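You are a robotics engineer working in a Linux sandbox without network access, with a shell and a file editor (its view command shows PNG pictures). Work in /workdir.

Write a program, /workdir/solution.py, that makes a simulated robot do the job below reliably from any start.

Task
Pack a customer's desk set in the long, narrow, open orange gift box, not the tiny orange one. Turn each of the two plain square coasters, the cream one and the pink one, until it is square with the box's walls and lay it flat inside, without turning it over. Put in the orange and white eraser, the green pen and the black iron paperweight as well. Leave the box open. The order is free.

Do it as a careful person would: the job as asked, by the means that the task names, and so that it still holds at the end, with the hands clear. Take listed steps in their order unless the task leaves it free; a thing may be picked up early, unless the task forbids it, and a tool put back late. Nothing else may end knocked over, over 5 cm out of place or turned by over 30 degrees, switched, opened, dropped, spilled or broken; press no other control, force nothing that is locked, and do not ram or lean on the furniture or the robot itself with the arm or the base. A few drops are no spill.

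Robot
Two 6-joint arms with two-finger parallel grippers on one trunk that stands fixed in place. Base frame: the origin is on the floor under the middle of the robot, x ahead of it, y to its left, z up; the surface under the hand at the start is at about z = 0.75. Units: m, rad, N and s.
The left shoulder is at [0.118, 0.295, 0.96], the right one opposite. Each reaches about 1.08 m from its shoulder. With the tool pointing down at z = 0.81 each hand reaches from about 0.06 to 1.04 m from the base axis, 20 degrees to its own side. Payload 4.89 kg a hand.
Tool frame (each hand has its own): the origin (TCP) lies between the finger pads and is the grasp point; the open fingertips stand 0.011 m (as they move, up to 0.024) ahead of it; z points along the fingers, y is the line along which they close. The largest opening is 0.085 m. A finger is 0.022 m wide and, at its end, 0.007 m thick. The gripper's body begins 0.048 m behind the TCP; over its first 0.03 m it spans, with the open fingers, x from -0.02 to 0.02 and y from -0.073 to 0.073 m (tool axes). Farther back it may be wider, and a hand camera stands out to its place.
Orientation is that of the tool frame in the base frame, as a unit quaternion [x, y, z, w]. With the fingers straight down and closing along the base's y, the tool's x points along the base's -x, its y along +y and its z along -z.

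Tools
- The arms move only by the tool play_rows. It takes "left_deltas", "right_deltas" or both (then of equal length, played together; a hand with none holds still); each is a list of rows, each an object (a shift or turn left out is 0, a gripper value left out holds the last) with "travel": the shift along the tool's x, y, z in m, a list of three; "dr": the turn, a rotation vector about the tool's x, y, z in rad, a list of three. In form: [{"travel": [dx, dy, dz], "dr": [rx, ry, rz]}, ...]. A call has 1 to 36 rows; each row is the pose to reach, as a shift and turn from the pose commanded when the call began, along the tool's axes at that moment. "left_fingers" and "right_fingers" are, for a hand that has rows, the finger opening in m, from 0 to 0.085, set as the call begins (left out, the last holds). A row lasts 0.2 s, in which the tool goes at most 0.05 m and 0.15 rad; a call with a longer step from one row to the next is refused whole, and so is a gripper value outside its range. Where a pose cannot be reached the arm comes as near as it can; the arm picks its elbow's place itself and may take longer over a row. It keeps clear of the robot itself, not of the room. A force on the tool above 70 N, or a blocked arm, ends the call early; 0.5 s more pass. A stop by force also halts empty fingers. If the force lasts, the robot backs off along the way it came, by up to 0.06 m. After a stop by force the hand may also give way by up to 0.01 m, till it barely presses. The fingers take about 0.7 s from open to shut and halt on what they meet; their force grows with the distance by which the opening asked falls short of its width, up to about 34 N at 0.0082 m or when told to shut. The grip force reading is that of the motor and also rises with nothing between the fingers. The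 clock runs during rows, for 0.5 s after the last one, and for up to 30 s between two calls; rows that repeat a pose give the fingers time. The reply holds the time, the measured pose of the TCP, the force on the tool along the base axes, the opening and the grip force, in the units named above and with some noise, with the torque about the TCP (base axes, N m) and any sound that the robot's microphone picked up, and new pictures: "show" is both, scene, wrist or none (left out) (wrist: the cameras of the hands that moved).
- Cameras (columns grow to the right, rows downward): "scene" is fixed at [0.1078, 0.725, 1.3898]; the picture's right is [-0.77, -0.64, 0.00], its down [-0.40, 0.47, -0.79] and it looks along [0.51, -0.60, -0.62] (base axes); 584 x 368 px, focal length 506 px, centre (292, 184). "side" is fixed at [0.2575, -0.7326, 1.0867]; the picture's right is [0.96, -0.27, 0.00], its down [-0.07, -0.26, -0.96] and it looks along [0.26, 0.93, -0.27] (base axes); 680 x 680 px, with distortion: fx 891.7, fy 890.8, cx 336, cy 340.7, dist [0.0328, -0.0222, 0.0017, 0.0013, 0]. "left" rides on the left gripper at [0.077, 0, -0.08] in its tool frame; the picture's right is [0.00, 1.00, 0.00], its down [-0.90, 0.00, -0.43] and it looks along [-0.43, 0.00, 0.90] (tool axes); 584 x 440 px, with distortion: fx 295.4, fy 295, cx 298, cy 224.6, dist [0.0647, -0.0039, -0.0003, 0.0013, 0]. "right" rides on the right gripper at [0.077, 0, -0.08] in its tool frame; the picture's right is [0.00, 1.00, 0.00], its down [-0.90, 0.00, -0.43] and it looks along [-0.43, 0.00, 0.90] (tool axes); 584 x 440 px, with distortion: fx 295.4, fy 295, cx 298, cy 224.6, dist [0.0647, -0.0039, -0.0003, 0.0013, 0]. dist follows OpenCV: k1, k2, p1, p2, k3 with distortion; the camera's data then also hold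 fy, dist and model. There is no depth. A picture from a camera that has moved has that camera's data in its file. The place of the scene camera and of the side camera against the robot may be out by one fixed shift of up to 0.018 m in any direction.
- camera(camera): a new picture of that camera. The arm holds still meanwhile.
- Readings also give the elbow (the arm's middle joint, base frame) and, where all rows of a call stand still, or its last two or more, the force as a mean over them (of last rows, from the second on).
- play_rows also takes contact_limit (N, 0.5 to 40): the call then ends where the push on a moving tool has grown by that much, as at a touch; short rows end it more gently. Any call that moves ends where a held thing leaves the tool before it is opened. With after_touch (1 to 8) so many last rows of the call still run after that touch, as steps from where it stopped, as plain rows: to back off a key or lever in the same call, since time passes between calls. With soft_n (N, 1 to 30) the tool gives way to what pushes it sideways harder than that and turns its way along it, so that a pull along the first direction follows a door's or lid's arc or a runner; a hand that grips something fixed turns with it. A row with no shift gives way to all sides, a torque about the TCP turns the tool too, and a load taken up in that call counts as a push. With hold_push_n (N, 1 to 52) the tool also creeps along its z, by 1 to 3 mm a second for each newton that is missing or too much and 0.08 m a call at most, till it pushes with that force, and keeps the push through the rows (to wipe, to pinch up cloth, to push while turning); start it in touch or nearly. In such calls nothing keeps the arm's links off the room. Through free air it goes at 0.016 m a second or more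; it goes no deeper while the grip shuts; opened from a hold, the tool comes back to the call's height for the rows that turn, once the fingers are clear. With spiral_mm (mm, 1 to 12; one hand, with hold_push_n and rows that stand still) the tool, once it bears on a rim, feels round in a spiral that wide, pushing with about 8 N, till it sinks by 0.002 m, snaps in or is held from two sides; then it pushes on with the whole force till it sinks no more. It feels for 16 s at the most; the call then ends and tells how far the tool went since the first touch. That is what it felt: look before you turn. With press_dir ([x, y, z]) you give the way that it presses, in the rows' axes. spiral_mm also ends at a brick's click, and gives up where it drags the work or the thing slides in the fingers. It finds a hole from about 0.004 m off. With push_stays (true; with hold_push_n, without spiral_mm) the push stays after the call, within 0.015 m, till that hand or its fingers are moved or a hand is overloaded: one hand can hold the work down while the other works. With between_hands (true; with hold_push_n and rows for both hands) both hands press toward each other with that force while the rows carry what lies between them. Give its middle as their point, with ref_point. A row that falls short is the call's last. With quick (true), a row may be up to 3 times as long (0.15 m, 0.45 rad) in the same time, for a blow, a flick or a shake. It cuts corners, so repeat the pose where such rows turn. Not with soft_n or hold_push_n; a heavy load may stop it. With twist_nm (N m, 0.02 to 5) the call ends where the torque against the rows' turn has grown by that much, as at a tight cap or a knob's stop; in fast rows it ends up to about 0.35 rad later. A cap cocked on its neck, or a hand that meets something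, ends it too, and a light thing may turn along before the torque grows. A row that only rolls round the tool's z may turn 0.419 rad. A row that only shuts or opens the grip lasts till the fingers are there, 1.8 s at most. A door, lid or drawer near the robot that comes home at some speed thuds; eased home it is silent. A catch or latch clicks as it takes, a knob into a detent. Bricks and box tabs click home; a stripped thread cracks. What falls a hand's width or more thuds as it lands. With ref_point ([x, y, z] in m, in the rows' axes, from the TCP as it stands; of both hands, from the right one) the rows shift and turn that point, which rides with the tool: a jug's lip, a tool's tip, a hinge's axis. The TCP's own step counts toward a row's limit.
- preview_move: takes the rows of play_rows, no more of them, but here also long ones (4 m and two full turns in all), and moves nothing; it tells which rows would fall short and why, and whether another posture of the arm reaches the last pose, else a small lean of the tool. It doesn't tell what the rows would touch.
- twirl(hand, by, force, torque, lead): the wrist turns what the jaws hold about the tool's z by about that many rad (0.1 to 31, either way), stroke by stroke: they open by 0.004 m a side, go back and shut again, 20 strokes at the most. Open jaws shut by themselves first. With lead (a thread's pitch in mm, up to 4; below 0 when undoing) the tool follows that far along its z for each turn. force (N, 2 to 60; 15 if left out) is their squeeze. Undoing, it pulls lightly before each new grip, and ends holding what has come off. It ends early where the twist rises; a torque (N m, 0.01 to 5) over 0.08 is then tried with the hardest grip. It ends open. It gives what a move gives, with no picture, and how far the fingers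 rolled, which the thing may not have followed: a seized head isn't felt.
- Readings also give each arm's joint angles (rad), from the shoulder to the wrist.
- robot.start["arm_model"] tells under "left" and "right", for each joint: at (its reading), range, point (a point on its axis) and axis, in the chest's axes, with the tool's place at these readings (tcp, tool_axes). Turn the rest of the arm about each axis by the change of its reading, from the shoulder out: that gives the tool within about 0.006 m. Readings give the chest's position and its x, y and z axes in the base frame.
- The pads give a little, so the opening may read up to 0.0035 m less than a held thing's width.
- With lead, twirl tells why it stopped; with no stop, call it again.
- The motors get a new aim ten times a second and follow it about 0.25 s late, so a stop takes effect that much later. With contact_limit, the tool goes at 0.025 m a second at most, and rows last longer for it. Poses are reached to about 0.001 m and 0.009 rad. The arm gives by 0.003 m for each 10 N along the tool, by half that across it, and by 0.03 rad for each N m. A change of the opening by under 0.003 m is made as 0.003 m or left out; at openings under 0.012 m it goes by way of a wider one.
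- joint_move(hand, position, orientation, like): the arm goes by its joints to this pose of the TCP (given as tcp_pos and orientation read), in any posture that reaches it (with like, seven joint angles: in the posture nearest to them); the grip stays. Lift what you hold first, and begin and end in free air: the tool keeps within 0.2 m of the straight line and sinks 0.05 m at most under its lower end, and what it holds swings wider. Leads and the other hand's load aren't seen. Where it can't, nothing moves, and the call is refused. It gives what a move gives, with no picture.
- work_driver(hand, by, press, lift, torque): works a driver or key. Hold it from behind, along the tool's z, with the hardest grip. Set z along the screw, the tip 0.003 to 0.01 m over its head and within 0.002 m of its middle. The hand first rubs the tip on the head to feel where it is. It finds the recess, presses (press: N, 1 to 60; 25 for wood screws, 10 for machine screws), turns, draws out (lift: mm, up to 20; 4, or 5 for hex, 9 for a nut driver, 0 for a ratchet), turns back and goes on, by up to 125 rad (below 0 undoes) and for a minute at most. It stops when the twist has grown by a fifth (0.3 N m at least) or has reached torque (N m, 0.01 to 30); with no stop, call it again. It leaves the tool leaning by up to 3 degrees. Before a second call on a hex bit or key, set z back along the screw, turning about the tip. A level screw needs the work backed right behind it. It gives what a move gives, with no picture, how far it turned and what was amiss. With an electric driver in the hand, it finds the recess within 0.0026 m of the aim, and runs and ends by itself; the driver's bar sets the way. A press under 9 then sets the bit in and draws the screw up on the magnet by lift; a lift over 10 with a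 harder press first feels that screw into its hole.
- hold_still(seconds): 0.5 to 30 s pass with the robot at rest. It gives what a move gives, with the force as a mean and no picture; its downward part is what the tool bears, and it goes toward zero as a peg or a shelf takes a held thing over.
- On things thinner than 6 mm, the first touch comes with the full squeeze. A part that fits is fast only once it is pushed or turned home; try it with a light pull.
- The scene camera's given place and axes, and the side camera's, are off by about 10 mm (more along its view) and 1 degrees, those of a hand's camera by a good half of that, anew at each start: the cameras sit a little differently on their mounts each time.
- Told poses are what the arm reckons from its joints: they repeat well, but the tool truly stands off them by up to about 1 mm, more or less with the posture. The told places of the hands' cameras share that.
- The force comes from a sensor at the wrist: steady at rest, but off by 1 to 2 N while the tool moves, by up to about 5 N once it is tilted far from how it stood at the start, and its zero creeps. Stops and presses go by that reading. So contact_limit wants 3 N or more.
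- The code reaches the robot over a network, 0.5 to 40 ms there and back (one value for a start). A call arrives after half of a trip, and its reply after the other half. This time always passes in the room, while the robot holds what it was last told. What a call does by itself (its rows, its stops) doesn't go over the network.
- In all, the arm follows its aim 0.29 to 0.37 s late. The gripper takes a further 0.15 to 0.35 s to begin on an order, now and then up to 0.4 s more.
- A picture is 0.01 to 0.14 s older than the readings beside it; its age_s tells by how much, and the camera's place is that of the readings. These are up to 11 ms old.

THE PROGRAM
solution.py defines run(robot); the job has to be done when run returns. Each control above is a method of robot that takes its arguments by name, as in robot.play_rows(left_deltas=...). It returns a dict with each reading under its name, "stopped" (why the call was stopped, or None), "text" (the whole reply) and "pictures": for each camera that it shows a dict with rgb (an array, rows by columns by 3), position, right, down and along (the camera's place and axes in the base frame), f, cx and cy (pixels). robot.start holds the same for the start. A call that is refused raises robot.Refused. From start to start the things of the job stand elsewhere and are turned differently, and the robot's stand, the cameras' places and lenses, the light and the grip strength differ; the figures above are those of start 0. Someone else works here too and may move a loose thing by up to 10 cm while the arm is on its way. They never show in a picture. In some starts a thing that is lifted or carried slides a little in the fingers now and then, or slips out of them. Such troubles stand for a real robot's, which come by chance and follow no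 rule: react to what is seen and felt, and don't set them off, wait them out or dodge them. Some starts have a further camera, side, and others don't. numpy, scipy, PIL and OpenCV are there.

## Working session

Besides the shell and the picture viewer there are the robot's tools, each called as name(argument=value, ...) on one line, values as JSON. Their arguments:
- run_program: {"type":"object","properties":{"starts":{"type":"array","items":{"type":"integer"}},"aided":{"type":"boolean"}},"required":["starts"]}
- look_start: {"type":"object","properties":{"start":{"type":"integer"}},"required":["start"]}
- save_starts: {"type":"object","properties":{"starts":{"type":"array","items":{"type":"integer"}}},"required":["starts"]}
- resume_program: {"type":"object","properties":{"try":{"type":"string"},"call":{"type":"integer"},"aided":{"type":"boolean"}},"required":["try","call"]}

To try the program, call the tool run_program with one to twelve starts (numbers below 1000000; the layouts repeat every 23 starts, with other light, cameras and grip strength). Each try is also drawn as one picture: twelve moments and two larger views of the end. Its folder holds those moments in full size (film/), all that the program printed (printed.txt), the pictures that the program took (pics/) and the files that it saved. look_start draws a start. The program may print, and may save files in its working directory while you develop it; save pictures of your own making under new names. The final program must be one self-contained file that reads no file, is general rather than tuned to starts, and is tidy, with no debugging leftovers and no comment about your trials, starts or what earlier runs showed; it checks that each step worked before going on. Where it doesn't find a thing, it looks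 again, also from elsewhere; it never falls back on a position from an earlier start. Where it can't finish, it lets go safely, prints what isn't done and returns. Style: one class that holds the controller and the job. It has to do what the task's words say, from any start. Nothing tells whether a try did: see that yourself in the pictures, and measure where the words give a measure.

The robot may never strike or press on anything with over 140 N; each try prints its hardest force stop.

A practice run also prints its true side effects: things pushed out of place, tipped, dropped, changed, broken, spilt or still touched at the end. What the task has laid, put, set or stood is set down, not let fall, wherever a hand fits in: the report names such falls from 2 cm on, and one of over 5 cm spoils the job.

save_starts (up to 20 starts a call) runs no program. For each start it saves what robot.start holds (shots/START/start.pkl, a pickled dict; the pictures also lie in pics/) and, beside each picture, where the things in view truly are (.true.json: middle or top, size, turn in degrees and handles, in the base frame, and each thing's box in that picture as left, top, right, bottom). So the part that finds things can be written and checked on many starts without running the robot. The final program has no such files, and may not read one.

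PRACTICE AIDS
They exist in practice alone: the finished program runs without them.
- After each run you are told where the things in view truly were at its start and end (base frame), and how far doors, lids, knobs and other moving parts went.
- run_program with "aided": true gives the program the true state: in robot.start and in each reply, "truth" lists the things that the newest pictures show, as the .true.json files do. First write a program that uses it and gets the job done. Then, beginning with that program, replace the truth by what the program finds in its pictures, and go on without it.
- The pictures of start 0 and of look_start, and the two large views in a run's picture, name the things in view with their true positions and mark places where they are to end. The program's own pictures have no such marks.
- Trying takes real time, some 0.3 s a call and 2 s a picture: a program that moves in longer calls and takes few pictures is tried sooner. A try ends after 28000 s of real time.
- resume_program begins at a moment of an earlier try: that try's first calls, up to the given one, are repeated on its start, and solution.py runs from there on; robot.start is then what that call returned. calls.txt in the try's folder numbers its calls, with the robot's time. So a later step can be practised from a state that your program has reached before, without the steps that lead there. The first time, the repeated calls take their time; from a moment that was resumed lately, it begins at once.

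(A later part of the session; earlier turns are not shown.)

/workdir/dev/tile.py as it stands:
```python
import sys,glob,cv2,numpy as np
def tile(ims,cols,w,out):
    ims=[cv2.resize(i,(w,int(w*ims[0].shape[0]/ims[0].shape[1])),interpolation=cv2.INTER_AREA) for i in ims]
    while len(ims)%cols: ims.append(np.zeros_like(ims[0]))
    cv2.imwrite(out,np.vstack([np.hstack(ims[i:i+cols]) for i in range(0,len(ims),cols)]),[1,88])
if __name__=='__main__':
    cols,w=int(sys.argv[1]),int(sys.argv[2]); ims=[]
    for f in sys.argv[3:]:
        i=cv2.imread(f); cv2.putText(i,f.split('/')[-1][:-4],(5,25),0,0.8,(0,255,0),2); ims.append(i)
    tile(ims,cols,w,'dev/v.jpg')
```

```bash
cd /workdir; cat dev/p3_reach.py; sed -n 1,330p dev/p4_job.py
```

```text
# ---------------------------------------------------------------- reach and clearance

def arm_balls(hand, pose):
    """Balls (x, y, z, radius) that cover the arm's links, elbow up; None if it can't take the pose with ease."""
    mirror, base = np.array([1, -SIDE[hand], 1]), np.array([0.06, -0.42, 0.96])
    tool_x, _, tool_z = axes(pose).T * mirror
    wrist = pose[:3] * mirror - 0.242 * tool_z - base
    pan = np.arctan2(wrist[1], wrist[0]) - np.arcsin(min(0.134 / np.hypot(*wrist[:2]), 1))
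    out, across = level(pan), level(pan + np.pi / 2)
    if abs(tool_z @ across) > 0.96:
        return None
    link = np.cross(tool_z, across) / np.linalg.norm(np.cross(tool_z, across))
    knuckle = wrist - 0.1 * link
    ahead, up = knuckle @ out, knuckle[2]
    bend = np.arccos(np.clip((ahead ** 2 + up ** 2 - 0.425 ** 2 - 0.392 ** 2) / (2 * 0.425 * 0.392), -1, 1))
    shoulder = np.arctan2(ahead, up) - np.arctan2(0.392 * np.sin(bend), 0.425 + 0.392 * np.cos(bend))
    nod = wrap(shoulder + bend - np.arctan2(link @ out, link[2]) + np.pi / 2 - 1.8)
    roll = np.arctan2(tool_x @ np.cross(link, tool_z), -tool_x @ link)
    if not (0.4 < bend < 2.8 and abs(nod) < 2.8 and abs(roll) < 2.9):
        return None
    elbow = 0.425 * (np.sin(shoulder) * out + np.cos(shoulder) * UP)
    links = ((elbow, knuckle - 0.127 * across, 9), (knuckle - 0.147 * across, knuckle, 4), (knuckle, wrist, 3),
             (wrist - 0.02 * tool_z, wrist + 0.1 * tool_z, 4))
    centres = (np.vstack([np.linspace(*ends) for ends in links]) + base) * mirror
    return np.column_stack([centres, np.full(len(centres), 0.045)])


def hand_balls(pose, opening):
    """Balls that cover the gripper and its camera."""
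    half, tip = opening / 2, fingertip(opening)
    finger = ((0.007, half + 0.004, tip - 0.004, 0.004), (0.007, half + 0.005, tip - 0.012, 0.005),
              (0.007, half + 0.006, tip - 0.021, 0.006), (0.007, half + 0.011, tip - 0.031, 0.007),
              (0.013, half + 0.0075, tip - 0.0445, 0.007), (0.007, half + 0.018, tip - 0.041, 0.007),
              (0.007, half + 0.0257, tip - 0.051, 0.007), (0.007, half / 2 + 0.042, -0.052, 0.009),
              (0.007, 0.057 + 0.06 * opening, -0.063 - 0.28 * opening, 0.009))
    balls = np.array([(x * a, y * b, z, radius) for x, y, z, radius in finger for a in (1, -1) for b in (1, -1)]
                     + [(0, 0, -0.088, 0.04), (0, 0, -0.125, 0.042), (0.055, 0, -0.1, 0.02)]
                     + [(x, y, z, 0.02) for x, z in ((0.082, -0.092), (-0.042, -0.095), (-0.042, -0.118))
                        for y in (0.012, -0.012)])
    return np.column_stack([in_tool(pose, balls[:, :3]), balls[:, 3]])


def block(place, along, across, height):
    """An upright block, by its ranges in a place's own axes."""
    return place, *np.array([along, across, height]).T


def box_walls(box):
    length, width, height = SIZE["box"][0] / 2, SIZE["box"][1] / 2, (TOP, TOP + SIZE["box"][2])
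    return ([block(box, sorted((s * length, s * (length - WALL))), (-width, width), height) for s in (1, -1)]
            + [block(box, (-length, length), sorted((s * width, s * (width - WALL))), height) for s in (1, -1)])


def thing_blocks(name, place, base):
    length, width, height = SIZE[name]
    if name == "paperweight":
        return [block(place, (-0.01, 0.01), (-0.01, 0.01), (base, base + height))] + [
            block((*place[:2], yaw), (-0.027, 0.027), (-0.011, 0.011), (base, base + 0.016)) for yaw in rad([0, 45, 90, 135])]
    return [block(place, (-length / 2, length / 2), (-width / 2, width / 2), (base, base + height))]


def clearance(balls, blocks):
    least = 1.0
    for place, low, high in blocks:
        points = own(place, balls[:, :3])
        out = np.maximum(low - points, points - high)
        least = min(least, (np.linalg.norm(np.maximum(out, 0), axis=1) + np.minimum(out.max(1), 0) - balls[:, 3]).min())
    return least


# ---------------------------------------------------------------- ways to hold things

def hand_over(place, height, opening, lean):
    """The hand pose over a place at which the lowest corner of the leaning fingers is at this height."""
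    return aimed((*place[:2], height + 0.011 * abs(np.sin(lean)) + 0.005 * np.cos(lean)), fingertip(opening) - 0.005, place[2], lean)


def grips(name, place, base):
    """Hand poses that hold a solid thing across its width, or the paperweight by its knob."""
    width, lowest = GRIP[name]
    offsets = {"pen": (0.0, 0.025, -0.025), "eraser": (0.0, 0.012, -0.012), "paperweight": (0.0,)}[name]
    headings = rad(np.arange(-90, 91, 30)) if name == "paperweight" else wrap(place[2], np.pi) + rad([0, 180, -180])
    leans = rad([0, 10, 20, 30, 35] if name == "paperweight" else [0, 10, -10, 20, -20])
    return [hand_over((*put(place, (offset, 0.0, 0.0))[:2], heading), base + lowest, width, lean)
            for offset, heading, lean in itertools.product(offsets, headings, leans) if abs(heading) < MAX_HEADING]


def backed(pose, distance):
    return aimed(pose[:3], distance, *pose[3:])


def carried(pose, place, goal):
    """The hand pose that takes what it holds from one place to another."""
    return np.array([*put(goal, own(place, pose[:3])), wrap(pose[3] + goal[2] - place[2]), *pose[4:]])


def in_hand(pose, place, points):
    """Points of a coaster that lies at this place between the fingers: x along them, y across."""
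    return in_tool(pose, put(place, points)[..., [1, 2, 0]])


def under_coaster(far, yaw, slope, pitch, depth, opening):
    """The hand pose whose lower finger reaches by depth under the near edge of a coaster that rises from far."""
    near = far + SIZE["coaster"][0] * (np.sin(slope) * UP - np.cos(slope) * level(yaw))
    pose = np.array([*near, yaw - np.pi / 2, 0.0, np.pi / 2 - pitch])
    return shifted(pose, axes(pose) @ [0.0, opening / 2, depth - fingertip(opening)])


# ---------------------------------------------------------------- the job

class Packer:
    """Drives the two arms through the job; a step that fails raises RuntimeError and is tried afresh."""

    def __init__(self, robot):
        self.robot = robot
        self.reading = robot.start
        self.mounts = {hand: np.zeros(6) for hand in SIDE}
        self.front = None       # a place on the counter's front edge, turned toward the wall
        self.fixed = []         # blocks that stand for the furniture and the stock
        self.box = None         # its place, with x along the way in which the coasters go in
        self.loose = {}         # where the solid things were last seen before they are packed
        self.packed = {}        # and where in the box they lie afterwards
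        self.coasters = 0       # how many lie in the box
        self.load = None        # what a hand holds
        self.lost = {}          # where things went missing from the hand

    # ------------------------------------------------------------ moving

    def pose(self, hand):
        return pose_of(self.reading[hand + "_tcp_pos"], Rotation.from_quat(self.reading[hand + "_orientation"]).as_matrix())

    def opening(self, hand):
        return float(np.clip(self.reading[hand + "_width"], 0, OPEN))

    def play(self, hand, corners, step=0.045, opening=None, rest=0, **options):
        """Moves along straight lines through the poses; gives False if the robot stopped on the way."""
        poses = [self.pose(hand)]
        for corner in corners:
            poses += between(poses[-1], corner, step, min(0.13, 4 * step))
        poses = poses[1:] + poses[-1:] * rest
        while poses:
            start, count = self.pose(hand), 20 if len(poses) > 22 else len(poses)
            rows = [{"travel": ((pose[:3] - start[:3]) @ axes(start)).tolist(),
                     "dr": Rotation.from_matrix(axes(start).T @ axes(pose)).as_rotvec().tolist()} for pose in poses[:count]]
            fingers = {} if opening is None else {hand + "_fingers": float(opening)}
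            self.reading = self.robot.play_rows(**{hand + "_deltas": rows}, **fingers, **options)
            self.check_load()
            reached, poses, opening = poses[count - 1], poses[count:], None
            if self.reading["stopped"]:
                return False
            if np.linalg.norm(self.pose(hand)[:3] - reached[:3]) > 0.008 and "hold_push_n" not in options:
                raise RuntimeError(f"the {hand} hand fell short")
        return True

    def check_load(self):
        load = self.load
        if load and self.opening(load.hand) < load.width / 2:
            self.lost[load.name], self.load = in_tool(self.pose(load.hand), load.points.mean(0)), None
            raise RuntimeError(f"the {load.name} is gone from the fingers")

    def move(self, hand, corners, **options):
        """A move that has to arrive."""
        if not self.play(hand, corners, **options):
            raise RuntimeError(f"the {hand} hand was {self.reading['stopped']}")

    def lower(self, hand, goal, early, late):
        """Lowers the hand, gently from early over the goal to late under it; tells whether it touched there."""
        self.move(hand, [shifted(goal, early * UP)], step=0.01, contact_limit=5)
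        return not self.play(hand, [shifted(goal, -late * UP)], step=0.002, contact_limit=3)

    def touch_down(self, hand, goal, early, late):
        if not self.lower(hand, goal, early, late):
            raise RuntimeError(f"the {hand} hand felt nothing under it")

    def rise(self, hand, height, **options):
        self.move(hand, [shifted(self.pose(hand), height * UP)], step=0.015, **options)

    def fingers(self, hand, opening):
        self.move(hand, [self.pose(hand)], opening=opening)

    def holds(self, hand):
        return self.load is not None and self.load.hand == hand

    def gap(self, hand, pose, opening, blocks):
        """How far the arm, the hand and its load keep from the blocks; -1 if the pose is out of reach."""
        arm = arm_balls(hand, pose)
        if arm is None:
            return -1.0
        balls = [arm, hand_balls(pose, opening)]
        if self.holds(hand):
            balls.append(np.column_stack([in_tool(pose, self.load.points), np.zeros(len(self.load.points))]))
        return clearance(np.vstack(balls), blocks)

    def surroundings(self, without=None):
        """Blocks for all that is known to stand on the counter."""
        blocks = self.fixed + (box_walls(self.box) if self.box is not None else [])
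        for name, place in self.loose.items():
            blocks += thing_blocks(name, place, self.ground(place)) if name != without else []
        for name, spot in self.packed.items():
            blocks += thing_blocks(name, within(self.box, spot), TOP + FLOOR + 0.004)
        return blocks

    def routes(self, start, goal):
        """Ways between two poses, simplest first: up, across and down, if need be by the counter's front."""
        lanes = [np.inf] + ([self.front[0] + 0.12, self.front[0]] if self.fixed else [])
        for lane, rise in itertools.product(lanes, (0.0, 0.03, None, 0.07, 0.15)):
            ends = [end if rise is None else shifted(end, (max(start[2], goal[2]) + rise - end[2]) * UP) for end in (start, goal)]
            vias = [np.array([min(end[0], lane), *end[1:]]) for end in ends]
            corners = [start, ends[0], *vias, ends[1], goal]
            yield [b for a, b in zip(corners, corners[1:]) if np.abs(b - a).max() > 1e-4] or [goal]

    def travel(self, hand, goal, opening=None, alone=True):
        """Goes through free air by a clear route; alone, it sends the other arm out of the way first."""
        if alone:
            self.park("left" if hand == "right" else "right")
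        opening = None if self.holds(hand) else opening
        start, blocks, width = self.pose(hand), self.surroundings(), max(self.opening(hand), opening or 0.0)
        enough, tried = min(0.012, max(0.0, self.gap(hand, goal, width, blocks) - 0.002)), []
        for corners in self.routes(start, goal):
            poses = [pose for a, b in zip([start] + corners, corners) for pose in between(a, b, 0.02, 0.1)]
            tried.append((min(self.gap(hand, pose, width, blocks) for pose in poses), corners))
            if tried[-1][0] >= enough:
                break
        room, corners = max(tried, key=lambda route: route[0])
        if room < min(0.0, self.gap(hand, start, width, blocks)):
            raise RuntimeError(f"the {hand} hand finds no clear way")
        self.move(hand, corners, step=0.025 if self.holds(hand) else 0.045, opening=opening)

    def park(self, hand):
        goal = np.array([0.4, 0.65 * SIDE[hand], 1.1, 0.0, 0.0, 0.0])
        if np.linalg.norm(self.pose(hand)[:3] - goal[:3]) > 0.02:
            self.travel(hand, goal, alone=False)

    # ------------------------------------------------------------ looking

    def picture(self, hand):
        self.move(hand, [self.pose(hand)], rest=1)
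        picture = self.robot.camera(camera=hand)["pictures"][hand]
        return remount(make_view(picture, self.pose(hand), self.opening(hand)), self.mounts[hand])

    def look_at(self, point, distance, hands=("right", "left")):
        """A picture of a point on the counter from above, by the first of the hands that gets there."""
        for slant, hand, lean in itertools.product((0, 20, 35), hands, (-10, 5, 20, 35)):
            pose = aimed((*point[:2], TOP), distance, 0.0, rad(lean), -SIDE[hand] * rad(slant))
            if self.gap(hand, pose, OPEN, self.surroundings()) > 0.025:
                self.travel(hand, pose, opening=OPEN)
                return self.picture(hand)
        raise RuntimeError("no camera gets a view of the place")

    def see(self, view, name, area, least=0.5, base=TOP):
        """The places of such things within the area, best first; coasters in the box count only on its floor."""
        area = (max(area[0], self.front[0] - 0.07), min(area[1], self.front[0] + DEPTH), *area[2:])
        found = [place for place, quality in find(view, self.front[0], name, area, base) if quality > least]
        return [place for place in found if name != "coaster" or self.in_box(place) == (base > TOP)]

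    def in_box(self, place):
        return self.box is not None and covers("box", self.box, place)

    def ground(self, place):
        return TOP + FLOOR * self.in_box(place)

    def search(self, name, near=None):
        """Looks for a thing near a place and all over the counter, and then again from nearer."""
        points = [] if near is None else [near]
        points += [put(self.front, (x, y, 0)) for x in (0.1, 0.3) for y in (0.0, 0.25, -0.25, 0.5)]
        for (distance, least), point in itertools.product(((0.26, 0.5), (0.18, 0.3)), points):
            try:
                view = self.look_at(point, distance, ("left", "right") if point[1] > 0.15 else ("right", "left"))
            except RuntimeError:
                continue
            for place in self.see(view, name, around(point, 0.3), least):
                return place
        raise RuntimeError(f"no {name} is to be seen")

    def note_box(self, place):
        facing = rad(55) if self.box is None else self.box[2]
        self.box = np.array([*place[:2], facing + wrap(place[2] - facing, np.pi)])

    def box_stays(self, view):
        """Whether the part of the box that a view shows is where it was."""
        place, share = settle(view, colour_maps(view, self.front[0]), "box", self.box, TOP)
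        return share > 0.28 and apart(place, self.box) < 0.005

    def look_in_box(self):
        """Finds the box anew and gives a picture from right over it."""
        for _ in range(3):
            box, view = self.box, self.look_at(self.box, 0.22)
            found = self.see(view, "box", around(box, 0.25))
            self.note_box(found[0] if found else self.search("box", box))
            if found and apart(box, self.box) < 0.03:
                break
        return view

    def survey(self):
        """Calibrates both hand cameras, then finds the counter's edge, the box and the solid things."""
        views, matches = {hand: [] for hand in SIDE}, {}
        for shift in (0.0, -0.05, 0.05):
            for hand in SIDE:
                for x, y, distance, *angles in SURVEY[hand]:
                    self.travel(hand, aimed((x - abs(shift), y + shift, TOP), distance, *rad(angles)), opening=OPEN)
                    views[hand].append(self.picture(hand))
                middle = np.mean([point[1] for point in SURVEY[hand]])
                self.mounts[hand], matches[hand] = calibrate(views[hand], (0.38, 0.92, middle - 0.38, middle + 0.38))
            corrected = [remount(view, self.mounts[hand]) for hand in ("right", "left") for view in views[hand]]
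            edge = front_edge(corrected)
            if edge is not None and min(matches.values()) > 100:
                break
        else:
            raise RuntimeError("the cameras do not make out the counter")
        self.front, wide = np.array([edge[0], 0.0, -np.arctan(edge[1])]), (-2.0, 2.0)
        self.fixed = [block((0, 0, 0), (-0.15, 0.15), (-0.52, 0.52), (0.7, 0.8)),
                      block(self.front, (DEPTH - 0.005, 1.0), wide, (TOP, 2.0)),
                      block(self.front, (DEPTH - SHELF_OUT - 0.004, 1.0), wide, (TOP + SHELF_UP, 2.0))]
        for name in ("box", *GRIP):
            sightings = (self.see(view, name, around(view.eye, 0.4)) for view in corrected[::1 if name == "box" else -1])
            place = next((found[0] for found in sightings if found), None)
            if name == "box":
                self.note_box(self.search("box") if place is None else place)
            elif place is not None:
                self.loose[name] = place
        y = own(self.front, self.box)[1]
        self.fixed += [block(self.front, (x, 1.0), (-2.0, y + left), (TOP, TOP + height)) for x, left, height in STOCK]

    # ------------------------------------------------------------ the coasters

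    def scoop_poses(self, place):
        """Where the right hand waits before an overhanging coaster, and the poses by which it raises it."""
        far = put(place, (0.045, 0.0, TOP))
        last = np.arcsin(np.sin(SCOOP_PITCH) - 0.018 * np.cos(SCOOP_PITCH) / 0.09)
        arc = [under_coaster(far, place[2], slope, SCOOP_PITCH, 0.02, 0.036) for slope in np.linspace(-0.02, last, 8)]
        return shifted(arc[0], -0.03 * level(place[2])), arc

    def can_scoop(self, place):
        """Whether a coaster juts out far enough and squarely, with room for the hand."""
        (depth, _, yaw), (wait, arc) = relative(self.front, place), self.scoop_poses(place)
        return (EDGE_DEPTH - 0.009 < depth < EDGE_DEPTH + 0.005 and abs(yaw) < rad(15)
                and min(self.gap("right", pose, 0.036, self.surroundings()) for pose in (wait, arc[0], arc[-1])) > 0.01)

    def plan_slide(self, place, view):
        """The best way for a coaster to the edge: its cost, its places, and the point where it is blocked, if so."""
        room = free_room(view, self.front, around(place, 0.25), "coaster", place)
        rim = np.array([(a, b, 0) for a in np.linspace(-1, 1, 13) for b in np.linspace(-1, 1, 13) if max(abs(a), abs(b)) == 1])
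        start, plans = relative(self.front, place), []
        for aside in np.arange(-0.14, 0.141, 0.01):
            goal = np.array([EDGE_DEPTH, start[1] + aside, 0.0])
            if not all(self.can_scoop(within(self.front, goal + [0, slack, 0])) for slack in (-0.012, 0.012)):
                continue
            for (out, across), turn in itertools.product(((0.5, 0.5), (0.0, 1.0)), (0.5, 0.0, 1.0)):
                via = np.maximum(start + (goal - start) * [out, across, turn], [0.03, -np.inf, -np.inf])
                path = [within(self.front, corner) for corner in (start, via, goal)]
                legs = list(zip(path, path[1:]))
                points = np.array([put(step, rim * 0.045) for leg in legs for step in np.linspace(*leg, 12)])
                free = np.where(covers("coaster", place, points, 0.005), 1.0, room(points))
                unturned = sum(max(abs(a[2] - b[2]) - TURN_RATE * apart(a, b), 0) for a, b in legs)
                cost = (sum(apart(*leg) for leg in legs) + 20 * max(0.012 - free.min(), 0) + max(goal[1] - 0.12, 0)
                        + 0.5 * max(unturned - 0.05, 0))
                worst = points[np.unravel_index(free.argmin(), free.shape)]
                plans.append(SimpleNamespace(cost=cost, path=path, blocked=worst if free.min() < -0.001 else None))
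        return min(plans, key=lambda plan: plan.cost, default=None)

    def slide(self, path):
        """Presses on a coaster and slides it along its places, unless it no longer lies at the first."""
        for opening, hand in itertools.product((0.036, 0.012), ("right", "left")):
            poses = [np.array([*put(place, (0.015, 0.0, TOP + 0.002 + fingertip(opening))), place[2], 0, 0]) for place in path]
            if min(self.gap(hand, pose, opening, self.surroundings()) for pose in poses) > 0.002:
                break
        else:
            raise RuntimeError("no hand gets at the coaster")
        self.travel(hand, shifted(poses[0], 0.07 * UP), opening=opening)
        self.touch_down(hand, poses[0], 0.012, 0.008)
        if coaster_contrast(self.picture(hand), path[0]) > 0.12:
            self.play(hand, [self.pose(hand)], rest=2, hold_push_n=6)
            poses = [shifted(pose, (self.pose(hand)[2] - pose[2]) * UP) for pose in poses[1:]]
            self.play(hand, poses, step=0.008, rest=1, hold_push_n=6)
        self.rise(hand, 0.07)

    def bring_to_edge(self):
        """Slides the handiest coaster until it juts out over the edge, square with it; gives its place."""
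        near = self.lost.pop("coaster", put(self.front, (0.1, own(self.front, self.box)[1] + 0.3, 0.0)))
        for _ in range(10):
            view = self.look_at(near, 0.22)
            places = [np.array([*place[:2], self.front[2] + wrap(place[2] - self.front[2], np.pi / 2)])
                      for place in self.see(view, "coaster", around(near, 0.25))]
            if not places:
                near = self.search("coaster")
                continue
            ready = [place for place in places if self.can_scoop(place)]
            plans = [] if ready else [plan for place in places if (plan := self.plan_slide(place, view))]
            if not ready and not plans:
                raise RuntimeError("there is no room to take the coaster at the edge")
            plan = min(plans, key=lambda plan: plan.cost, default=None)
            place = ready[0] if ready else plan.path[0]
            if apart(place, near) > 0.12:
                near = place
            elif ready:
                return place
            elif blockers := [name for name, other in self.loose.items()
                              if plan.blocked is not None and covers(name, other, plan.blocked, 0.025)]:
                self.set_aside(blockers[0], keep_off=places)
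            else:
                self.slide(plan.path)
                near = plan.path[-1]
        raise RuntimeError("the coaster would not come to the edge")

    def scoop(self, place):
        """Raises the jutting edge of a coaster on the lower finger until it lies along it, and shuts the hand."""
        wait, arc = self.scoop_poses(place)
        self.travel("right", shifted(wait, 0.1 * UP), opening=0.036)
        self.move("right", [wait], step=0.02)
        self.move("right", arc[:1], step=0.005, contact_limit=4)
        self.move("right", arc[1:], step=0.01)
        self.fingers("right", 0.0)
        self.load = SimpleNamespace(hand="right", name="coaster", width=SIZE["coaster"][2], origin=place)
        self.note_coaster(np.array([0.051, 0.0, 0.0]))
        self.check_load()
        lifted = shifted(self.pose("right"), 0.01 * UP + 0.005 * level(place[2]))
        inward = shifted(lifted, 0.01 * UP + 0.025 * level(place[2]))
        clear = self.gap("right", inward, 0.0, self.surroundings()) > 0.005
        self.move("right", [lifted, inward] if clear else [lifted], step=0.012)

    def note_coaster(self, place):
        """Keeps how the coaster sits between the fingers."""
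        self.load.place, self.load.points = place, put(place, ribs("coaster"))[:, [1, 2, 0]]

    def laying_pose(self, far, yaw):
        """The right hand's pose at which the held coaster stands on its far edge there, square with the yaw."""
        tool = axes(under_coaster(far, yaw, SCOOP_PITCH, SCOOP_PITCH, 0.0, 0.0)) @ spin((0, 1, 0), -self.load.place[2])
        return pose_of(far - tool @ put(self.load.place, (0.045, 0.0, 0.0))[[1, 2, 0]], tool)

    def watch_coaster(self):
        """The left camera measures how the coaster sits in the right hand, and where the box stands under it."""
        held = self.pose("right")
        middle = in_hand(held, self.load.place, np.zeros(3))

        def facing(pose):
            sight = middle - in_tool(pose, (0.077, 0.0, -0.08))
```

```bash
cd /workdir; sed -n 331,800p dev/p4_job.py
```

```text
            return min(abs(sight @ axes(held)[:, 1]) / np.linalg.norm(sight), 0.65)

        poses = [aimed(middle - 0.02 * UP, distance, 0.0, rad(lean), rad(tilt))
                 for lean, distance, tilt in itertools.product((0, -20, 15, -35), (0.24, 0.3), (-30, -45))]
        poses = [pose for pose in poses if self.gap("left", pose, OPEN, self.surroundings()) > 0.025]
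        for pose in sorted(poses, key=facing, reverse=True)[:3]:
            self.travel("left", pose, opening=OPEN, alone=False)
            view = self.picture("left")
            place, share = fit_outline(view, -view.warm, cuboid(*SIZE["coaster"]) - 0.001 * UP, self.load.place,
                                       lambda at, points: in_hand(held, at, points), (0.02, 0.012, 0.006, 0.003, 0.003), 0.06)
            boxes = self.see(view, "box", around(self.box, 0.25), 0.3)
            if share > 0.55 and boxes:
                self.note_coaster(place)
                self.note_box(boxes[0])
                return
        raise RuntimeError("the coaster is not seen in the hand over the box")

    def hover_pose(self):
        """The right hand's pose that holds the coaster over the box, as near its middle as there is room."""
        poses = [self.laying_pose(put(self.box, (x, 0.0, TOP + 0.072)), self.box[2]) for x in (0.04, 0.065, 0.09)]
        return next((pose for pose in poses if self.gap("right", pose, 0.0, self.surroundings()) > 0.002), poses[-1])

    def stand_coaster(self):
        """Stands the held coaster on its far edge near the box's far end; gives the middle of that edge."""
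        for _ in range(4):
            hover = self.hover_pose()
            self.travel("right", hover, alone=False)
            self.watch_coaster()
            aligned = self.hover_pose()
            if apart(hover, aligned) < 0.03:
                far = put(self.box, (0.09, 0.0, TOP + FLOOR + 0.001 + self.coasters * SIZE["coaster"][2]))
                self.move("right", [aligned], step=0.01)
                goal = self.laying_pose(far, self.box[2])
                if self.play("right", [shifted(goal, 0.012 * UP)], step=0.01, contact_limit=5):
                    self.play("right", [shifted(goal, -0.005 * UP)], step=0.002, contact_limit=3)
                    if self.box_stays(self.picture("left")):
                        return far
                self.move("right", [aligned], step=0.015)
        raise RuntimeError("the coaster does not go into the box")

    def lay_coaster(self, far, yaw):
        """Opens the hand round a coaster that stands on its far edge, and lets it down on the lower finger."""
        depth = fingertip(0.0) + 0.044 - self.load.place[0]
        self.fingers("right", 0.03)
        self.load = None
        aside = own((*far[:2], yaw), self.pose("right")[:3])[1] * level(yaw + np.pi / 2)
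        arc = [under_coaster(far + aside, yaw, rad(35 - 29 * share), rad(45 + 25 * share), depth + (0.004 - depth) * share, 0.03)
               for share in np.linspace(0, 1, 10)[1:]]
        self.play("right", arc, contact_limit=5)
        self.play("right", [shifted(self.pose("right"), -0.012 * level(yaw))], contact_limit=5)
        self.rise("right", 0.08, contact_limit=8)

    def flatten_coaster(self, place):
        """Presses on a coaster that leans on the box and draws it off the wall; inside, it turns it square as well."""
        x, y, yaw = relative(self.box, place)
        if self.in_box(place):
            way, askew = np.array([-np.sign(x), 0.0, 0.0]), wrap(yaw, np.pi / 2)
            x, y = np.clip(x, -0.06, 0.06), np.clip(0.1 * askew * way[0], -0.022, 0.022)
        else:
            at_end = abs(x) - SIZE["box"][0] / 2 > abs(y) - SIZE["box"][1] / 2
            way, askew = np.sign([x * at_end, y * (not at_end), 0.0]), 0.0
        poses = [np.array([*put(self.box, (x, y, TOP + 0.006 + fingertip(0.0))), wrap(self.box[2] + turn, np.pi), 0, 0])
                 for turn in (0, np.pi / 2)]
        pose = max(poses, key=lambda pose: self.gap("right", pose, 0.0, self.surroundings()))
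        self.travel("right", shifted(pose, 0.07 * UP), opening=0.0)
        self.play("right", [shifted(pose, -0.004 * UP)], step=0.002, contact_limit=12)
        stroke = np.array([*put((0, 0, self.box[2]), 0.035 * way), -np.clip(askew, -0.2, 0.2), 0, 0])
        self.play("right", [self.pose("right") + stroke], step=0.003, hold_push_n=3)
        self.rise("right", 0.07)

    def coaster_went_in(self):
        """Whether the coaster that last left the hand lies flat in the box; one that leans on it is laid flat first."""
        near = self.lost.get("coaster")
        if near is None or not covers("box", self.box, near, 0.07):
            return False
        for _ in range(4):
            view = self.look_in_box()
            inside = [place for place in self.see(view, "coaster", around(self.box, 0.17), 0.35, TOP + FLOOR)
                      if abs(wrap(place[2] - self.box[2], np.pi / 2)) < rad(10)]
            beside = self.see(view, "coaster", around(near, 0.2))
            leaning = leaning_coaster(view, self.front[0], self.box, near, inside + beside)
            if leaning is None:
                break
            self.flatten_coaster(leaning)
            near = self.lost["coaster"] = leaning
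        if not inside or any(apart(place, near) < 0.1 for place in beside):
            return False
        del self.lost["coaster"]
        self.coasters += 1
        return True

    def pack_coaster(self):
        """Lays a coaster flat in the box's far half."""
        if self.coaster_went_in():
            return
        self.scoop(self.bring_to_edge())
        far = self.stand_coaster()
        self.lost["coaster"] = far - 0.045 * level(self.box[2])
        self.lay_coaster(far, self.box[2])
        if not self.coaster_went_in():
            raise RuntimeError("the coaster is not seen flat in the box")

    # ------------------------------------------------------------ the solid things

    def free_grips(self, name, place):
        """The ways to pick a thing up at a place, as (hand, pose, clearance)."""
        blocks, opening = self.surroundings(without=name), GRIP[name][0] + 0.018
        ways = [(hand, grip, min(self.gap(hand, backed(grip, 0.1), OPEN, blocks), self.gap(hand, grip, opening, blocks),
                                 self.gap(hand, backed(grip, 0.04), opening, blocks)))
                for hand in SIDE for grip in grips(name, place, self.ground(place))]
        return [way for way in ways if way[2] > 0.003]

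    def plan_transfer(self, name, spot, base, room=None):
        """The hand, grip and turn that best take a thing to a spot on this base; None if there is none."""
        place, blocks, width, plans = self.loose[name], self.surroundings(without=name), GRIP[name][0], []
        turns = rad(np.arange(0, 360, 30 if name == "paperweight" else 180))
        fingertips = np.array([[(x, y * (width / 2 + 0.014), 0.02) for x in (-0.011, 0, 0.011) for y in (1, -1)]])
        for (hand, grip, picking), turn in itertools.product(self.free_grips(name, place), turns):
            plan = SimpleNamespace(hand=hand, grip=grip, place=place, ground=self.ground(place), turn=turn)
            goal = self.setting_pose(plan, spot, base)
            if abs(goal[3]) < MAX_HEADING:
                free = min(picking, *(self.gap(hand, shifted(goal, up * UP), width + 0.007, blocks) for up in (0, 0.02, 0.07)))
                effort = (0.006 * abs(grip[4]) + 0.0005 * (abs(grip[3]) + abs(goal[3]))
                          + 0.2 * apart(in_tool(grip, (0, 0, fingertip(width) - 0.005)), place))
                if room and name != "paperweight":
                    effort += np.clip(0.002 - room(in_tool(grip, fingertips)).min(), 0, 0.004) * 4
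                plans += [(min(free, 0.009) - effort, plan)] if free > 0.003 else []
        return max(plans, key=lambda item: item[0])[1] if plans else None

    @staticmethod
    def setting_pose(plan, spot, base):
        return shifted(carried(plan.grip, plan.place, spot + [0, 0, plan.turn]), (base - plan.ground) * UP)

    def plan_closely(self, name, spot, base):
        """Plans a transfer by a close look at the thing; None if no one hand does it."""
        for _ in range(5):
            plan = self.plan_transfer(name, spot, base)
            if plan is None:
                return None
            self.travel(plan.hand, backed(plan.grip, 0.1), opening=OPEN)
            view = self.picture(plan.hand)
            found = self.see(view, name, around(plan.place, 0.2), 0.25, plan.ground)
            self.loose[name] = found[0] if found else self.search(name, plan.place)
            if found and apart(found[0], plan.place) < 0.02:
                return self.plan_transfer(name, spot, base, free_room(view, self.front, around(found[0], 0.1), name, found[0]))
        raise RuntimeError(f"the {name} does not stay where it is seen")

    def pick(self, name, plan):
        hand, width = plan.hand, GRIP[name][0]
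        self.lost[name] = self.loose.pop(name)
        if np.abs(backed(plan.grip, 0.1) - self.pose(hand)).max() > 0.05:
            self.travel(hand, backed(plan.grip, 0.1), opening=OPEN)
        self.move(hand, [backed(plan.grip, 0.04)], step=0.01, opening=width + 0.018)
        if self.lower(hand, plan.grip, 0.009, 0.0):
            self.rise(hand, 0.001)
        self.fingers(hand, 0.0)
        if not width / 2 < self.opening(hand) < width + 0.005:
            raise RuntimeError(f"the fingers missed the {name}")
        points = (put(plan.place, ribs(name)) + plan.ground * UP - self.pose(hand)[:3]) @ axes(plan.grip)
        self.load = SimpleNamespace(hand=hand, name=name, width=self.opening(hand), points=points, origin=plan.grip)
        self.move(hand, [backed(plan.grip, 0.05)], step=0.012)

    def set_down(self, goal):
        """Lowers the load until it stands, lets go and draws the hand out."""
        hand = self.load.hand
        self.touch_down(hand, goal, 0.02, 0.012)
        self.rise(hand, 0.001, opening=self.load.width + 0.008, rest=4)
        self.lost[self.load.name], self.load = goal[:3], None
        self.rise(hand, 0.07, contact_limit=8)

    def set_aside(self, name, keep_off=()):
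        """Moves a thing to a bare spot that both arms reach, off the coasters' way to the edge."""
        wish = put(self.front, (0.11, own(self.front, self.box)[1] + 0.3, 0.0))
        room = free_room(self.look_at(wish, 0.34), self.front, around(wish, 0.35))
        spots = put(self.front, grid((0.08, 0.32, wish[1] - 0.2, wish[1] + 0.35), 0.0, 0.01))
        spots = np.vstack([spots[room(spots) > 0.04] + [0, 0, yaw] for yaw in rad([0, 90])])
        for coaster in keep_off:
            spots = spots[(np.abs(spots[:, 1] - coaster[1]) > 0.13) | (spots[:, 0] > coaster[0] + 0.13)]
        spots = [spot for spot in spots if room(put(spot, ribs(name))[None]).min() > 0.02]
        for spot in sorted(spots, key=lambda spot: apart(spot, wish))[:110:11]:
            if plan := self.plan_closely(name, spot, TOP):
                self.pick(name, plan)
                goal = self.setting_pose(plan, spot, TOP)
                self.travel(plan.hand, shifted(goal, 0.04 * UP))
                self.set_down(goal)
                self.loose[name] = spot + [0, 0, plan.turn]
                return
        raise RuntimeError(f"no hand can move the {name} to a bare spot")

    def rake(self, name):
        """Pushes a thing that the fingers can't get round, with their tips, a little way toward where they can."""
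        place, blocks = self.loose[name], self.surroundings(without=name)
        for distance, yaw in itertools.product((0.03, 0.06, 0.1), self.front[2] + rad([180, 90, 135, -135, -90, 45])):
            goal = place + distance * level(yaw)
            if own(self.front, goal)[0] < 0.05 or not self.free_grips(name, goal):
                continue
            reach = own((*place[:2], yaw), put(place, ribs(name)))[:, 0].max()
            behind = (*(place - (reach + 0.024) * level(yaw))[:2], wrap(yaw, np.pi))
            for lean, hand in itertools.product(rad([0, 35, 42]), SIDE):
                start = hand_over(behind, TOP + 0.002, 0.02, lean)
                way = [backed(start, 0.1), backed(start, 0.03), start, shifted(start, 0.04 * level(yaw))]
                if min(self.gap(hand, pose, 0.02, blocks) for pose in way) > 0.003:
                    self.travel(hand, way[0], opening=0.02)
                    self.move(hand, way[1:2], step=0.01, contact_limit=5)
                    self.play(hand, way[2:], contact_limit=6)
                    self.rise(hand, 0.05)
                    self.loose[name] = self.search(name, place)
                    return
        raise RuntimeError(f"no hand gets at the {name}")

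    def carry_to_box(self, plan, spot, base):
        """Brings the load over its spot in the box, wherever that stands by now; gives the pose to set it down."""
        for _ in range(3):
            goal = self.setting_pose(plan, within(self.box, spot), base)
            self.travel(plan.hand, shifted(goal, 0.07 * UP))
            if self.box_stays(self.picture(plan.hand)):
                return goal
            box, view = self.box, self.look_at(self.box + [0.05, 0, 0], 0.26, [plan.hand])
            for place in self.see(view, "box", around(box, 0.25), 0.3)[:1]:
                self.note_box(place)
                if apart(box, place) < 0.005:
                    goal = self.setting_pose(plan, within(self.box, spot), base)
                    self.travel(plan.hand, shifted(goal, 0.07 * UP))
                    return goal
        raise RuntimeError("the box is not seen under the hand")

    def check_solids(self):
        """Looks into the box and strikes off what is not seen at its spot."""
        view = self.look_in_box()
        maps = colour_maps(view, self.front[0])
        for name, spot in list(self.packed.items()):
            found = candidates(view, maps, name, around(self.box, 0.17), TOP + FLOOR, 4)
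            if not any(apart(place, within(self.box, spot)) < 0.03 for place, _ in found):
                del self.packed[name]

    def pack_solid(self, name):
        """Sets a thing down at its spot in the box, by way of the counter if it takes both arms."""
        spot, base = np.array(SPOT[name][:3]), TOP + FLOOR + SPOT[name][3]
        if name not in self.loose:
            self.loose[name] = self.search(name, self.lost.get(name))
        for _ in range(5):
            if plan := self.plan_closely(name, within(self.box, spot), base):
                self.pick(name, plan)
                self.set_down(self.carry_to_box(plan, spot, base))
                break
            if covers("box", self.box, put(self.loose[name], ribs(name))).all():
                spot = relative(self.box, self.loose.pop(name))
                break
            (self.set_aside if self.free_grips(name, self.loose[name]) else self.rake)(name)
        else:
            raise RuntimeError(f"no hand can take the {name} to the box")
        self.packed[name] = spot
        self.check_solids()
        if name not in self.packed:
            raise RuntimeError(f"the {name} is not seen in the box")

    # ------------------------------------------------------------ the whole

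    def let_go(self):
        """Puts a held thing back where it was taken, frees the fingers and draws the hands up."""
        if self.load and self.pose(self.load.hand)[2] < TOP + 0.1:
            self.rise(self.load.hand, 0.06, contact_limit=8)
        if self.load and self.load.name == "coaster":
            far, yaw = put(self.load.origin, (0.07, 0.0, TOP + 0.001)), self.load.origin[2]
            self.travel("right", self.laying_pose(far + 0.03 * UP, yaw))
            self.touch_down("right", self.laying_pose(far, yaw), 0.02, 0.02)
            self.lay_coaster(far, yaw)
        elif self.load:
            self.travel(self.load.hand, shifted(self.load.origin, 0.04 * UP))
            self.set_down(self.load.origin)
        for hand in SIDE:
            if self.pose(hand)[2] < TOP + 0.07:
                self.fingers(hand, min(self.opening(hand) + 0.008, OPEN))
                self.play(hand, [backed(self.pose(hand), 0.03)], step=0.01, contact_limit=5)
                self.rise(hand, 0.05)

    def attempt(self, title, step, *arguments, tries=5):
        """Does a step, after a failure afresh and with empty hands; tells whether it worked."""
        for _ in range(tries):
            try:
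                self.let_go()
                step(*arguments)
                return True
            except (RuntimeError, self.robot.Refused) as trouble:
                print(f"{title}: {trouble}")
        return False

    def run(self):
        if self.attempt("looking round", self.survey, tries=2):
            for _ in range(2):
                self.attempt("coaster", self.pack_coaster)
            for name in [*GRIP] * 2:
                if name not in self.packed:
                    self.attempt(name, self.pack_solid, name, tries=3)
        for hand in SIDE:
            self.attempt("drawing back", self.park, hand, tries=2)
        missing = ["coaster"] * (2 - self.coasters) + [name for name in GRIP if name not in self.packed]
        print("Not packed: " + ", ".join(missing) if missing else "The desk set is packed.")


def run(robot):
    Packer(robot).run()
```

```bash
cd /workdir; cat dev/p9_dev.py; cat dev/rv.py; cat dev/build.sh; ls runs/024_start100; grep -n "not seen in the hand" -B40 runs/024_start100/log.txt | cut -c1-220 | tail -70
```

```text
import pickle, sys, traceback
np.set_printoptions(precision=4, suppress=True, linewidth=200)
LOG = open("log.txt", "w")
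TN = {"box": ["small persimmon gift box"], "coaster": ["cream pulp coaster", "pink pulp coaster"], "pen": ["pen"], "eraser": ["eraser"], "paperweight": ["iron paperweight"]}
def log(*a): print(*a, file=LOG, flush=True)
class Spy:
    def __init__(s, r): s.r = r; s.start = r.start; s.Refused = r.Refused; s.n = 0; s.T = {}; s.now = {}
    def __getattr__(s, name):
        def call(**k):
            s.n += 1
            out = getattr(s.r, name)(**k)
            if name == "camera":
                t = out.get("truth") or []
                t = t.get("things", t) if isinstance(t, dict) else t
                s.now = {x["name"]: {"yaw": 0, "tilt": 0, **x} for x in t if "centre" in x}; s.T.update(s.now)
                log("  #%d camera" % s.n, k["camera"], *["%s%s y%d t%d" % (n.split()[0 if "coaster" in n else -1], s.now[n]["centre"], s.now[n]["yaw"], s.now[n]["tilt"]) for v in TN.values() for n in v if n in s.now and s.seen.get(n) != (s.now[n]["centre"], s.now[n]["yaw"], s.now[n]["tilt"])])
                s.seen.update({n: (t["centre"], t["yaw"], t["tilt"]) for n, t in s.now.items()})
            else:
                h = "left" if "left_deltas" in k else "right"
                p = pose_of(out[h + "_tcp_pos"], Rotation.from_quat(out[h + "_orientation"]).as_matrix())
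                log("  #%d %s %s %s t%.0f" % (s.n, sys._getframe(2).f_code.co_name + "<" + sys._getframe(3).f_code.co_name, h[0], len(k.get(h + "_deltas", [])), out["t"]), {a: b for a, b in k.items() if "deltas" not in a} or "", p[:3], np.degrees(p[3:]).round(0), "F", out[h + "_ft_force"], "w", out[h + "_width"], "g", out[h + "_grip_force"], str(out["stopped"] or "").replace("the force on the tool changed by as much as was asked", "TOUCH")[:400], [l for l in out["text"].split("\n") if "sound" in l or "hear" in l] or "")
            return out
        return call
Spy.seen = {}
VIEWS = []
def run(robot):
    spy = Spy(robot); P = Packer(spy); g = globals()
    def traced(name):
        f = getattr(P, name)
        def w(*a, **k):
            log(">", name, *[x for x in a if isinstance(x, (str, int, float, np.ndarray))])
            try: r = f(*a, **k)
            except Exception as e: log("!!", name, repr(e)); raise
            if name == "picture": VIEWS.append(dict(n=spy.n, hand=a[0], pose=r.pose, opening=r.opening, told=r.told, lens=r.lens, dist=r.dist, truth=spy.now, other=P.pose("left" if a[0] == "right" else "right"), box=P.box))
            elif r is not None and name != "look_in_box": log("<", name, str(r).replace("\n", " ")[:420])
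            if name == "watch_coaster": log("   inhand", P.load.place, "box", P.box)
            return r
        setattr(P, name, w)
    for n in ("pack_coaster pack_solid set_aside rake pick set_down slide scoop watch_coaster stand_coaster lay_coaster search plan_slide picture look_in_box box_stays plan_closely coaster_went_in flatten_coaster check_solids").split():
        if hasattr(P, n): traced(n)
    f0, s0, c0 = find, settle, calibrate
    def find2(view, edge, name, area, base):
        r = f0(view, edge, name, area, base)
        def e(p):
            t = min((spy.now[n] for n in TN[name] if n in spy.now), key=lambda t: apart(p, t["centre"]), default=None)
            return "" if t is None else "err(%.1f %.1f %.1f)" % (*(1000 * (p[:2] - t["centre"][:2])), wrap(np.degrees(p[2]) - t["yaw"], {"coaster": 90, "paperweight": 1e-3}.get(name, 180)))
        log("   find", name, *["%s q%.2f %s" % (p, q, e(p)) for p, q in r]); return r
    def cal2(*a):
        r = c0(*a); log("   calibrate", r); return r
    def settle2(*a):
        r = s0(*a)
        if sys._getframe(1).f_code.co_name in ("box_stays", "slide"): log("   settle", a[2], r[0] - a[3], "%.2f" % r[1])
        return r
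    k0 = candidates
    def cand2(*a):
        r = k0(*a)
        if sys._getframe(1).f_code.co_name == "check_solids": log("   cand", a[2], *["%s %.2f" % (relative(P.box, p)[:2], q) for p, q in r[:2]])
        return r
    cc0 = coaster_contrast
    def cc2(*a):
        r = cc0(*a); log("   settle coaster %.2f" % r); return r
    g.update(coaster_contrast=cc2, find=find2, calibrate=cal2, settle=settle2, candidates=cand2)
    try: P.run()
    except Exception: log(traceback.format_exc()); print(traceback.format_exc()[-600:])
    pickle.dump((VIEWS, P.mounts, P.front), open("views.pkl", "wb"))
import sys,glob,pickle,os; sys.path.insert(0,'/workdir/dev')
from final import *
from tile import tile
np.set_printoptions(precision=4, suppress=True, linewidth=160)
def views(run):
    run='/workdir/runs/'+run
    V,M,front=pickle.load(open(run+'/views.pkl','rb'))
    F=[f for f in sorted(glob.glob(run+'/pics/*.png')) if not os.path.basename(f).startswith('000_') and f.endswith(('left.png','right.png'))]
    out={}
    for d,f in zip(V,F):
        def mk(d=d,f=f):
            p,R=d['told']; K=d['lens']
            v=remount(make_view(dict(rgb=cv2.imread(f)[...,::-1].copy(),f=K[0,0],fy=K[1,1],cx=K[0,2],cy=K[1,2],dist=d['dist'],position=p,right=R[:,0],down=R[:,1],along=R[:,2]),d['pose'],d['opening']),M[d['hand']])
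            v.d=d; v.front=front; return v
        out[d['n']]=SimpleNamespace(make=mk,file=f,**d)
    return out
if __name__=='__main__':
    ims=[]
    for a in sys.argv[3:]:
        r,ns=a.split(':'); V=views(r)
        for n in ns.split(','):
            i=cv2.imread(V[int(n)].file); cv2.putText(i,f'{r} {n}',(5,20),0,0.6,(0,255,0),2); ims.append(i)
    tile(ims,int(sys.argv[1]),int(sys.argv[2]),'/workdir/dev/v.jpg')
cd /workdir; cat dev/p1_head.py dev/p2_vision.py dev/p3_reach.py dev/p4_job.py > dev/final.py
if [ "$1" = final ]; then cp dev/final.py solution.py; else cat dev/final.py dev/p9_dev.py > solution.py; fi
python3 -m py_compile solution.py
calls.txt
film
film.png
log.txt
pics
printed.txt
solution.py
views.pkl
72-  #44 lower<touch_down r 11 t74 {'contact_limit': 3} [ 0.5071 -0.094   0.7748] [-12.  -0.  -0.] F [-0.6, -0.4, 1.5] w 0.036 g 0.1 stopped in row 9 (right hand): TOUCH; the commanded pose now lies on the row's line, as
73-> picture right
74-  #45 move<picture r 2 t75  [ 0.5072 -0.094   0.7748] [-12.  -0.  -0.] F [-0.1, -0.5, 1.4] w 0.036 g 0.1  
75-  #46 camera right
76-   settle coaster 0.46
77-  #47 slide<w r 3 t76 {'hold_push_n': 6} [ 0.5072 -0.0939  0.7747] [-12.  -0.  -0.] F [-1.2, -0.9, 5.5] w 0.036 g 0.0  
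78-  #48 slide<w r 11 t79 {'hold_push_n': 6} [ 0.4437 -0.0901  0.7745] [-0.  1.  0.] F [2.0, -0.6, 5.8] w 0.036 g 0.0  
79-  #49 move<rise r 5 t81  [ 0.4427 -0.0904  0.8424] [ 0.  0. -0.] F [-0.5, -0.3, 0.5] w 0.036 g 0.0  
80-  #50 move<travel r 5 t82 {'right_fingers': 0.085} [ 0.4656 -0.0909  0.9667] [  0. -10.   0.] F [-0.5, -0.6, 0.5] w 0.0852 g 0.1  
81-> picture right
82-  #51 move<picture r 2 t84  [ 0.4657 -0.0909  0.9666] [  0. -10.   0.] F [-0.4, -0.6, 0.8] w 0.0852 g 0.2  
83-  #52 camera right cream[0.431, -0.089, 0.751] y-92 t0
84-   find coaster [ 0.431  -0.0894 -0.0274] q1.00 err(0.0 -0.4 0.4) [0.5092 0.1147 1.1202] q0.34 err(-14.8 7.7 0.2)
85-> scoop [ 0.431  -0.0894 -0.0274]
86-  #53 move<travel r 20 t89 {'right_fingers': 0.036} [ 0.3669 -0.0874  0.9665] [-92.   0.  45.] F [-0.7, -1.7, -0.4] w 0.036 g 0.1  
87-  #54 move<travel r 3 t90  [ 0.3662 -0.088   0.8628] [-92.  -0.  45.] F [-1.0, -1.6, -0.1] w 0.036 g 0.1  
88-  #55 move<scoop r 5 t92  [ 0.3667 -0.0871  0.7634] [-92.   0.  45.] F [-0.7, -1.8, 0.3] w 0.036 g 0.2  
89-  #56 move<scoop r 6 t93 {'contact_limit': 4} [ 0.3964 -0.0885  0.7629] [-92.   0.  45.] F [-0.6, -1.4, 0.0] w 0.036 g 0.0  
90-  #57 move<scoop r 7 t96  [ 0.4124 -0.0891  0.8164] [-92.   0.  45.] F [-0.7, -1.6, 0.1] w 0.036 g 0.2  
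91-  #58 move<fingers r 1 t97 {'right_fingers': 0.0} [ 0.4124 -0.0891  0.8168] [-92.   0.  45.] F [0.1, -1.8, 1.0] w 0.0021 g 16.6  
92-  #59 move<scoop r 4 t98  [ 0.4418 -0.09    0.836 ] [-92.   0.  45.] F [-0.9, -1.5, -0.3] w 0.0021 g 16.9  
93-> stand_coaster
94-  #60 move<travel r 20 t103  [ 0.4817 -0.2862  0.8895] [ 3.  0. 45.] F [-0.6, -0.6, -0.1] w 0.0021 g 17.0  
95-  #61 move<travel r 3 t104  [ 0.4869 -0.3211  0.8898] [19. -0. 45.] F [-1.2, -0.3, -0.8] w 0.0021 g 16.7  
96-> watch_coaster
97-  #62 move<travel l 21 t109 {'left_fingers': 0.085} [ 0.4744 -0.1672  1.0427] [ -0.   0. -30.] F [0.4, 1.3, -0.6] w 0.0852 g 0.0  
98-> picture left
99-  #63 move<picture l 2 t110  [ 0.4748 -0.1671  1.0425] [ -0.   0. -30.] F [0.4, 1.1, -0.6] w 0.0852 g 0.1  
100-  #64 camera left cream[0.475, -0.287, 0.854] y19 t45
101-   find box [ 0.4343 -0.1686  1.9018] q0.17 err(-43.7 125.4 -0.0) [ 0.4198 -0.2662  0.332 ] q0.15 err(-58.2 27.8 -90.0)
102-  #65 move<travel l 4 t112 {'left_fingers': 0.085} [ 0.4751 -0.1175  1.0033] [  0.  -0. -45.] F [0.6, 1.5, -1.7] w 0.0852 g 0.1  
103-> picture left
104-  #66 move<picture l 2 t113  [ 0.475  -0.1173  1.0034] [  0.  -0. -45.] F [0.7, 1.7, -1.7] w 0.0852 g 0.1  
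105-  #67 camera left
106-   find box [ 0.4778 -0.2954  1.9052] q0.27 err(-0.2 -1.4 0.2) [ 0.436  -0.1747  1.9036] q0.16 err(-42.0 119.3 0.1) [ 0.4083 -0.2334  0.3308] q0.11 err(-69.7 60.6 90.0) [ 0.5052 -0.2164  0.0289] q0.09 err(27.2 77.6 7
107-  #68 move<travel l 6 t115 {'left_fingers': 0.085} [ 0.4748 -0.137   1.094 ] [  0.   0. -30.] F [0.5, 1.7, -0.9] w 0.0852 g 0.1  
108-> picture left
109-  #69 move<picture l 2 t116  [ 0.4747 -0.1372  1.0938] [  0.   0. -30.] F [0.1, 1.7, -1.0] w 0.0852 g 0.1  
110-  #70 camera left
111-   find box [ 0.4348 -0.1687  1.8996] q0.18 err(-43.2 125.3 -0.2) [ 0.4203 -0.2663  0.3336] q0.16 err(-57.7 27.7 -89.9)
112:!! watch_coaster RuntimeError('the coaster is not seen in the hand over the box')
113:!! stand_coaster RuntimeError('the coaster is not seen in the hand over the box')
114:!! pack_coaster RuntimeError('the coaster is not seen in the hand over the box')
```

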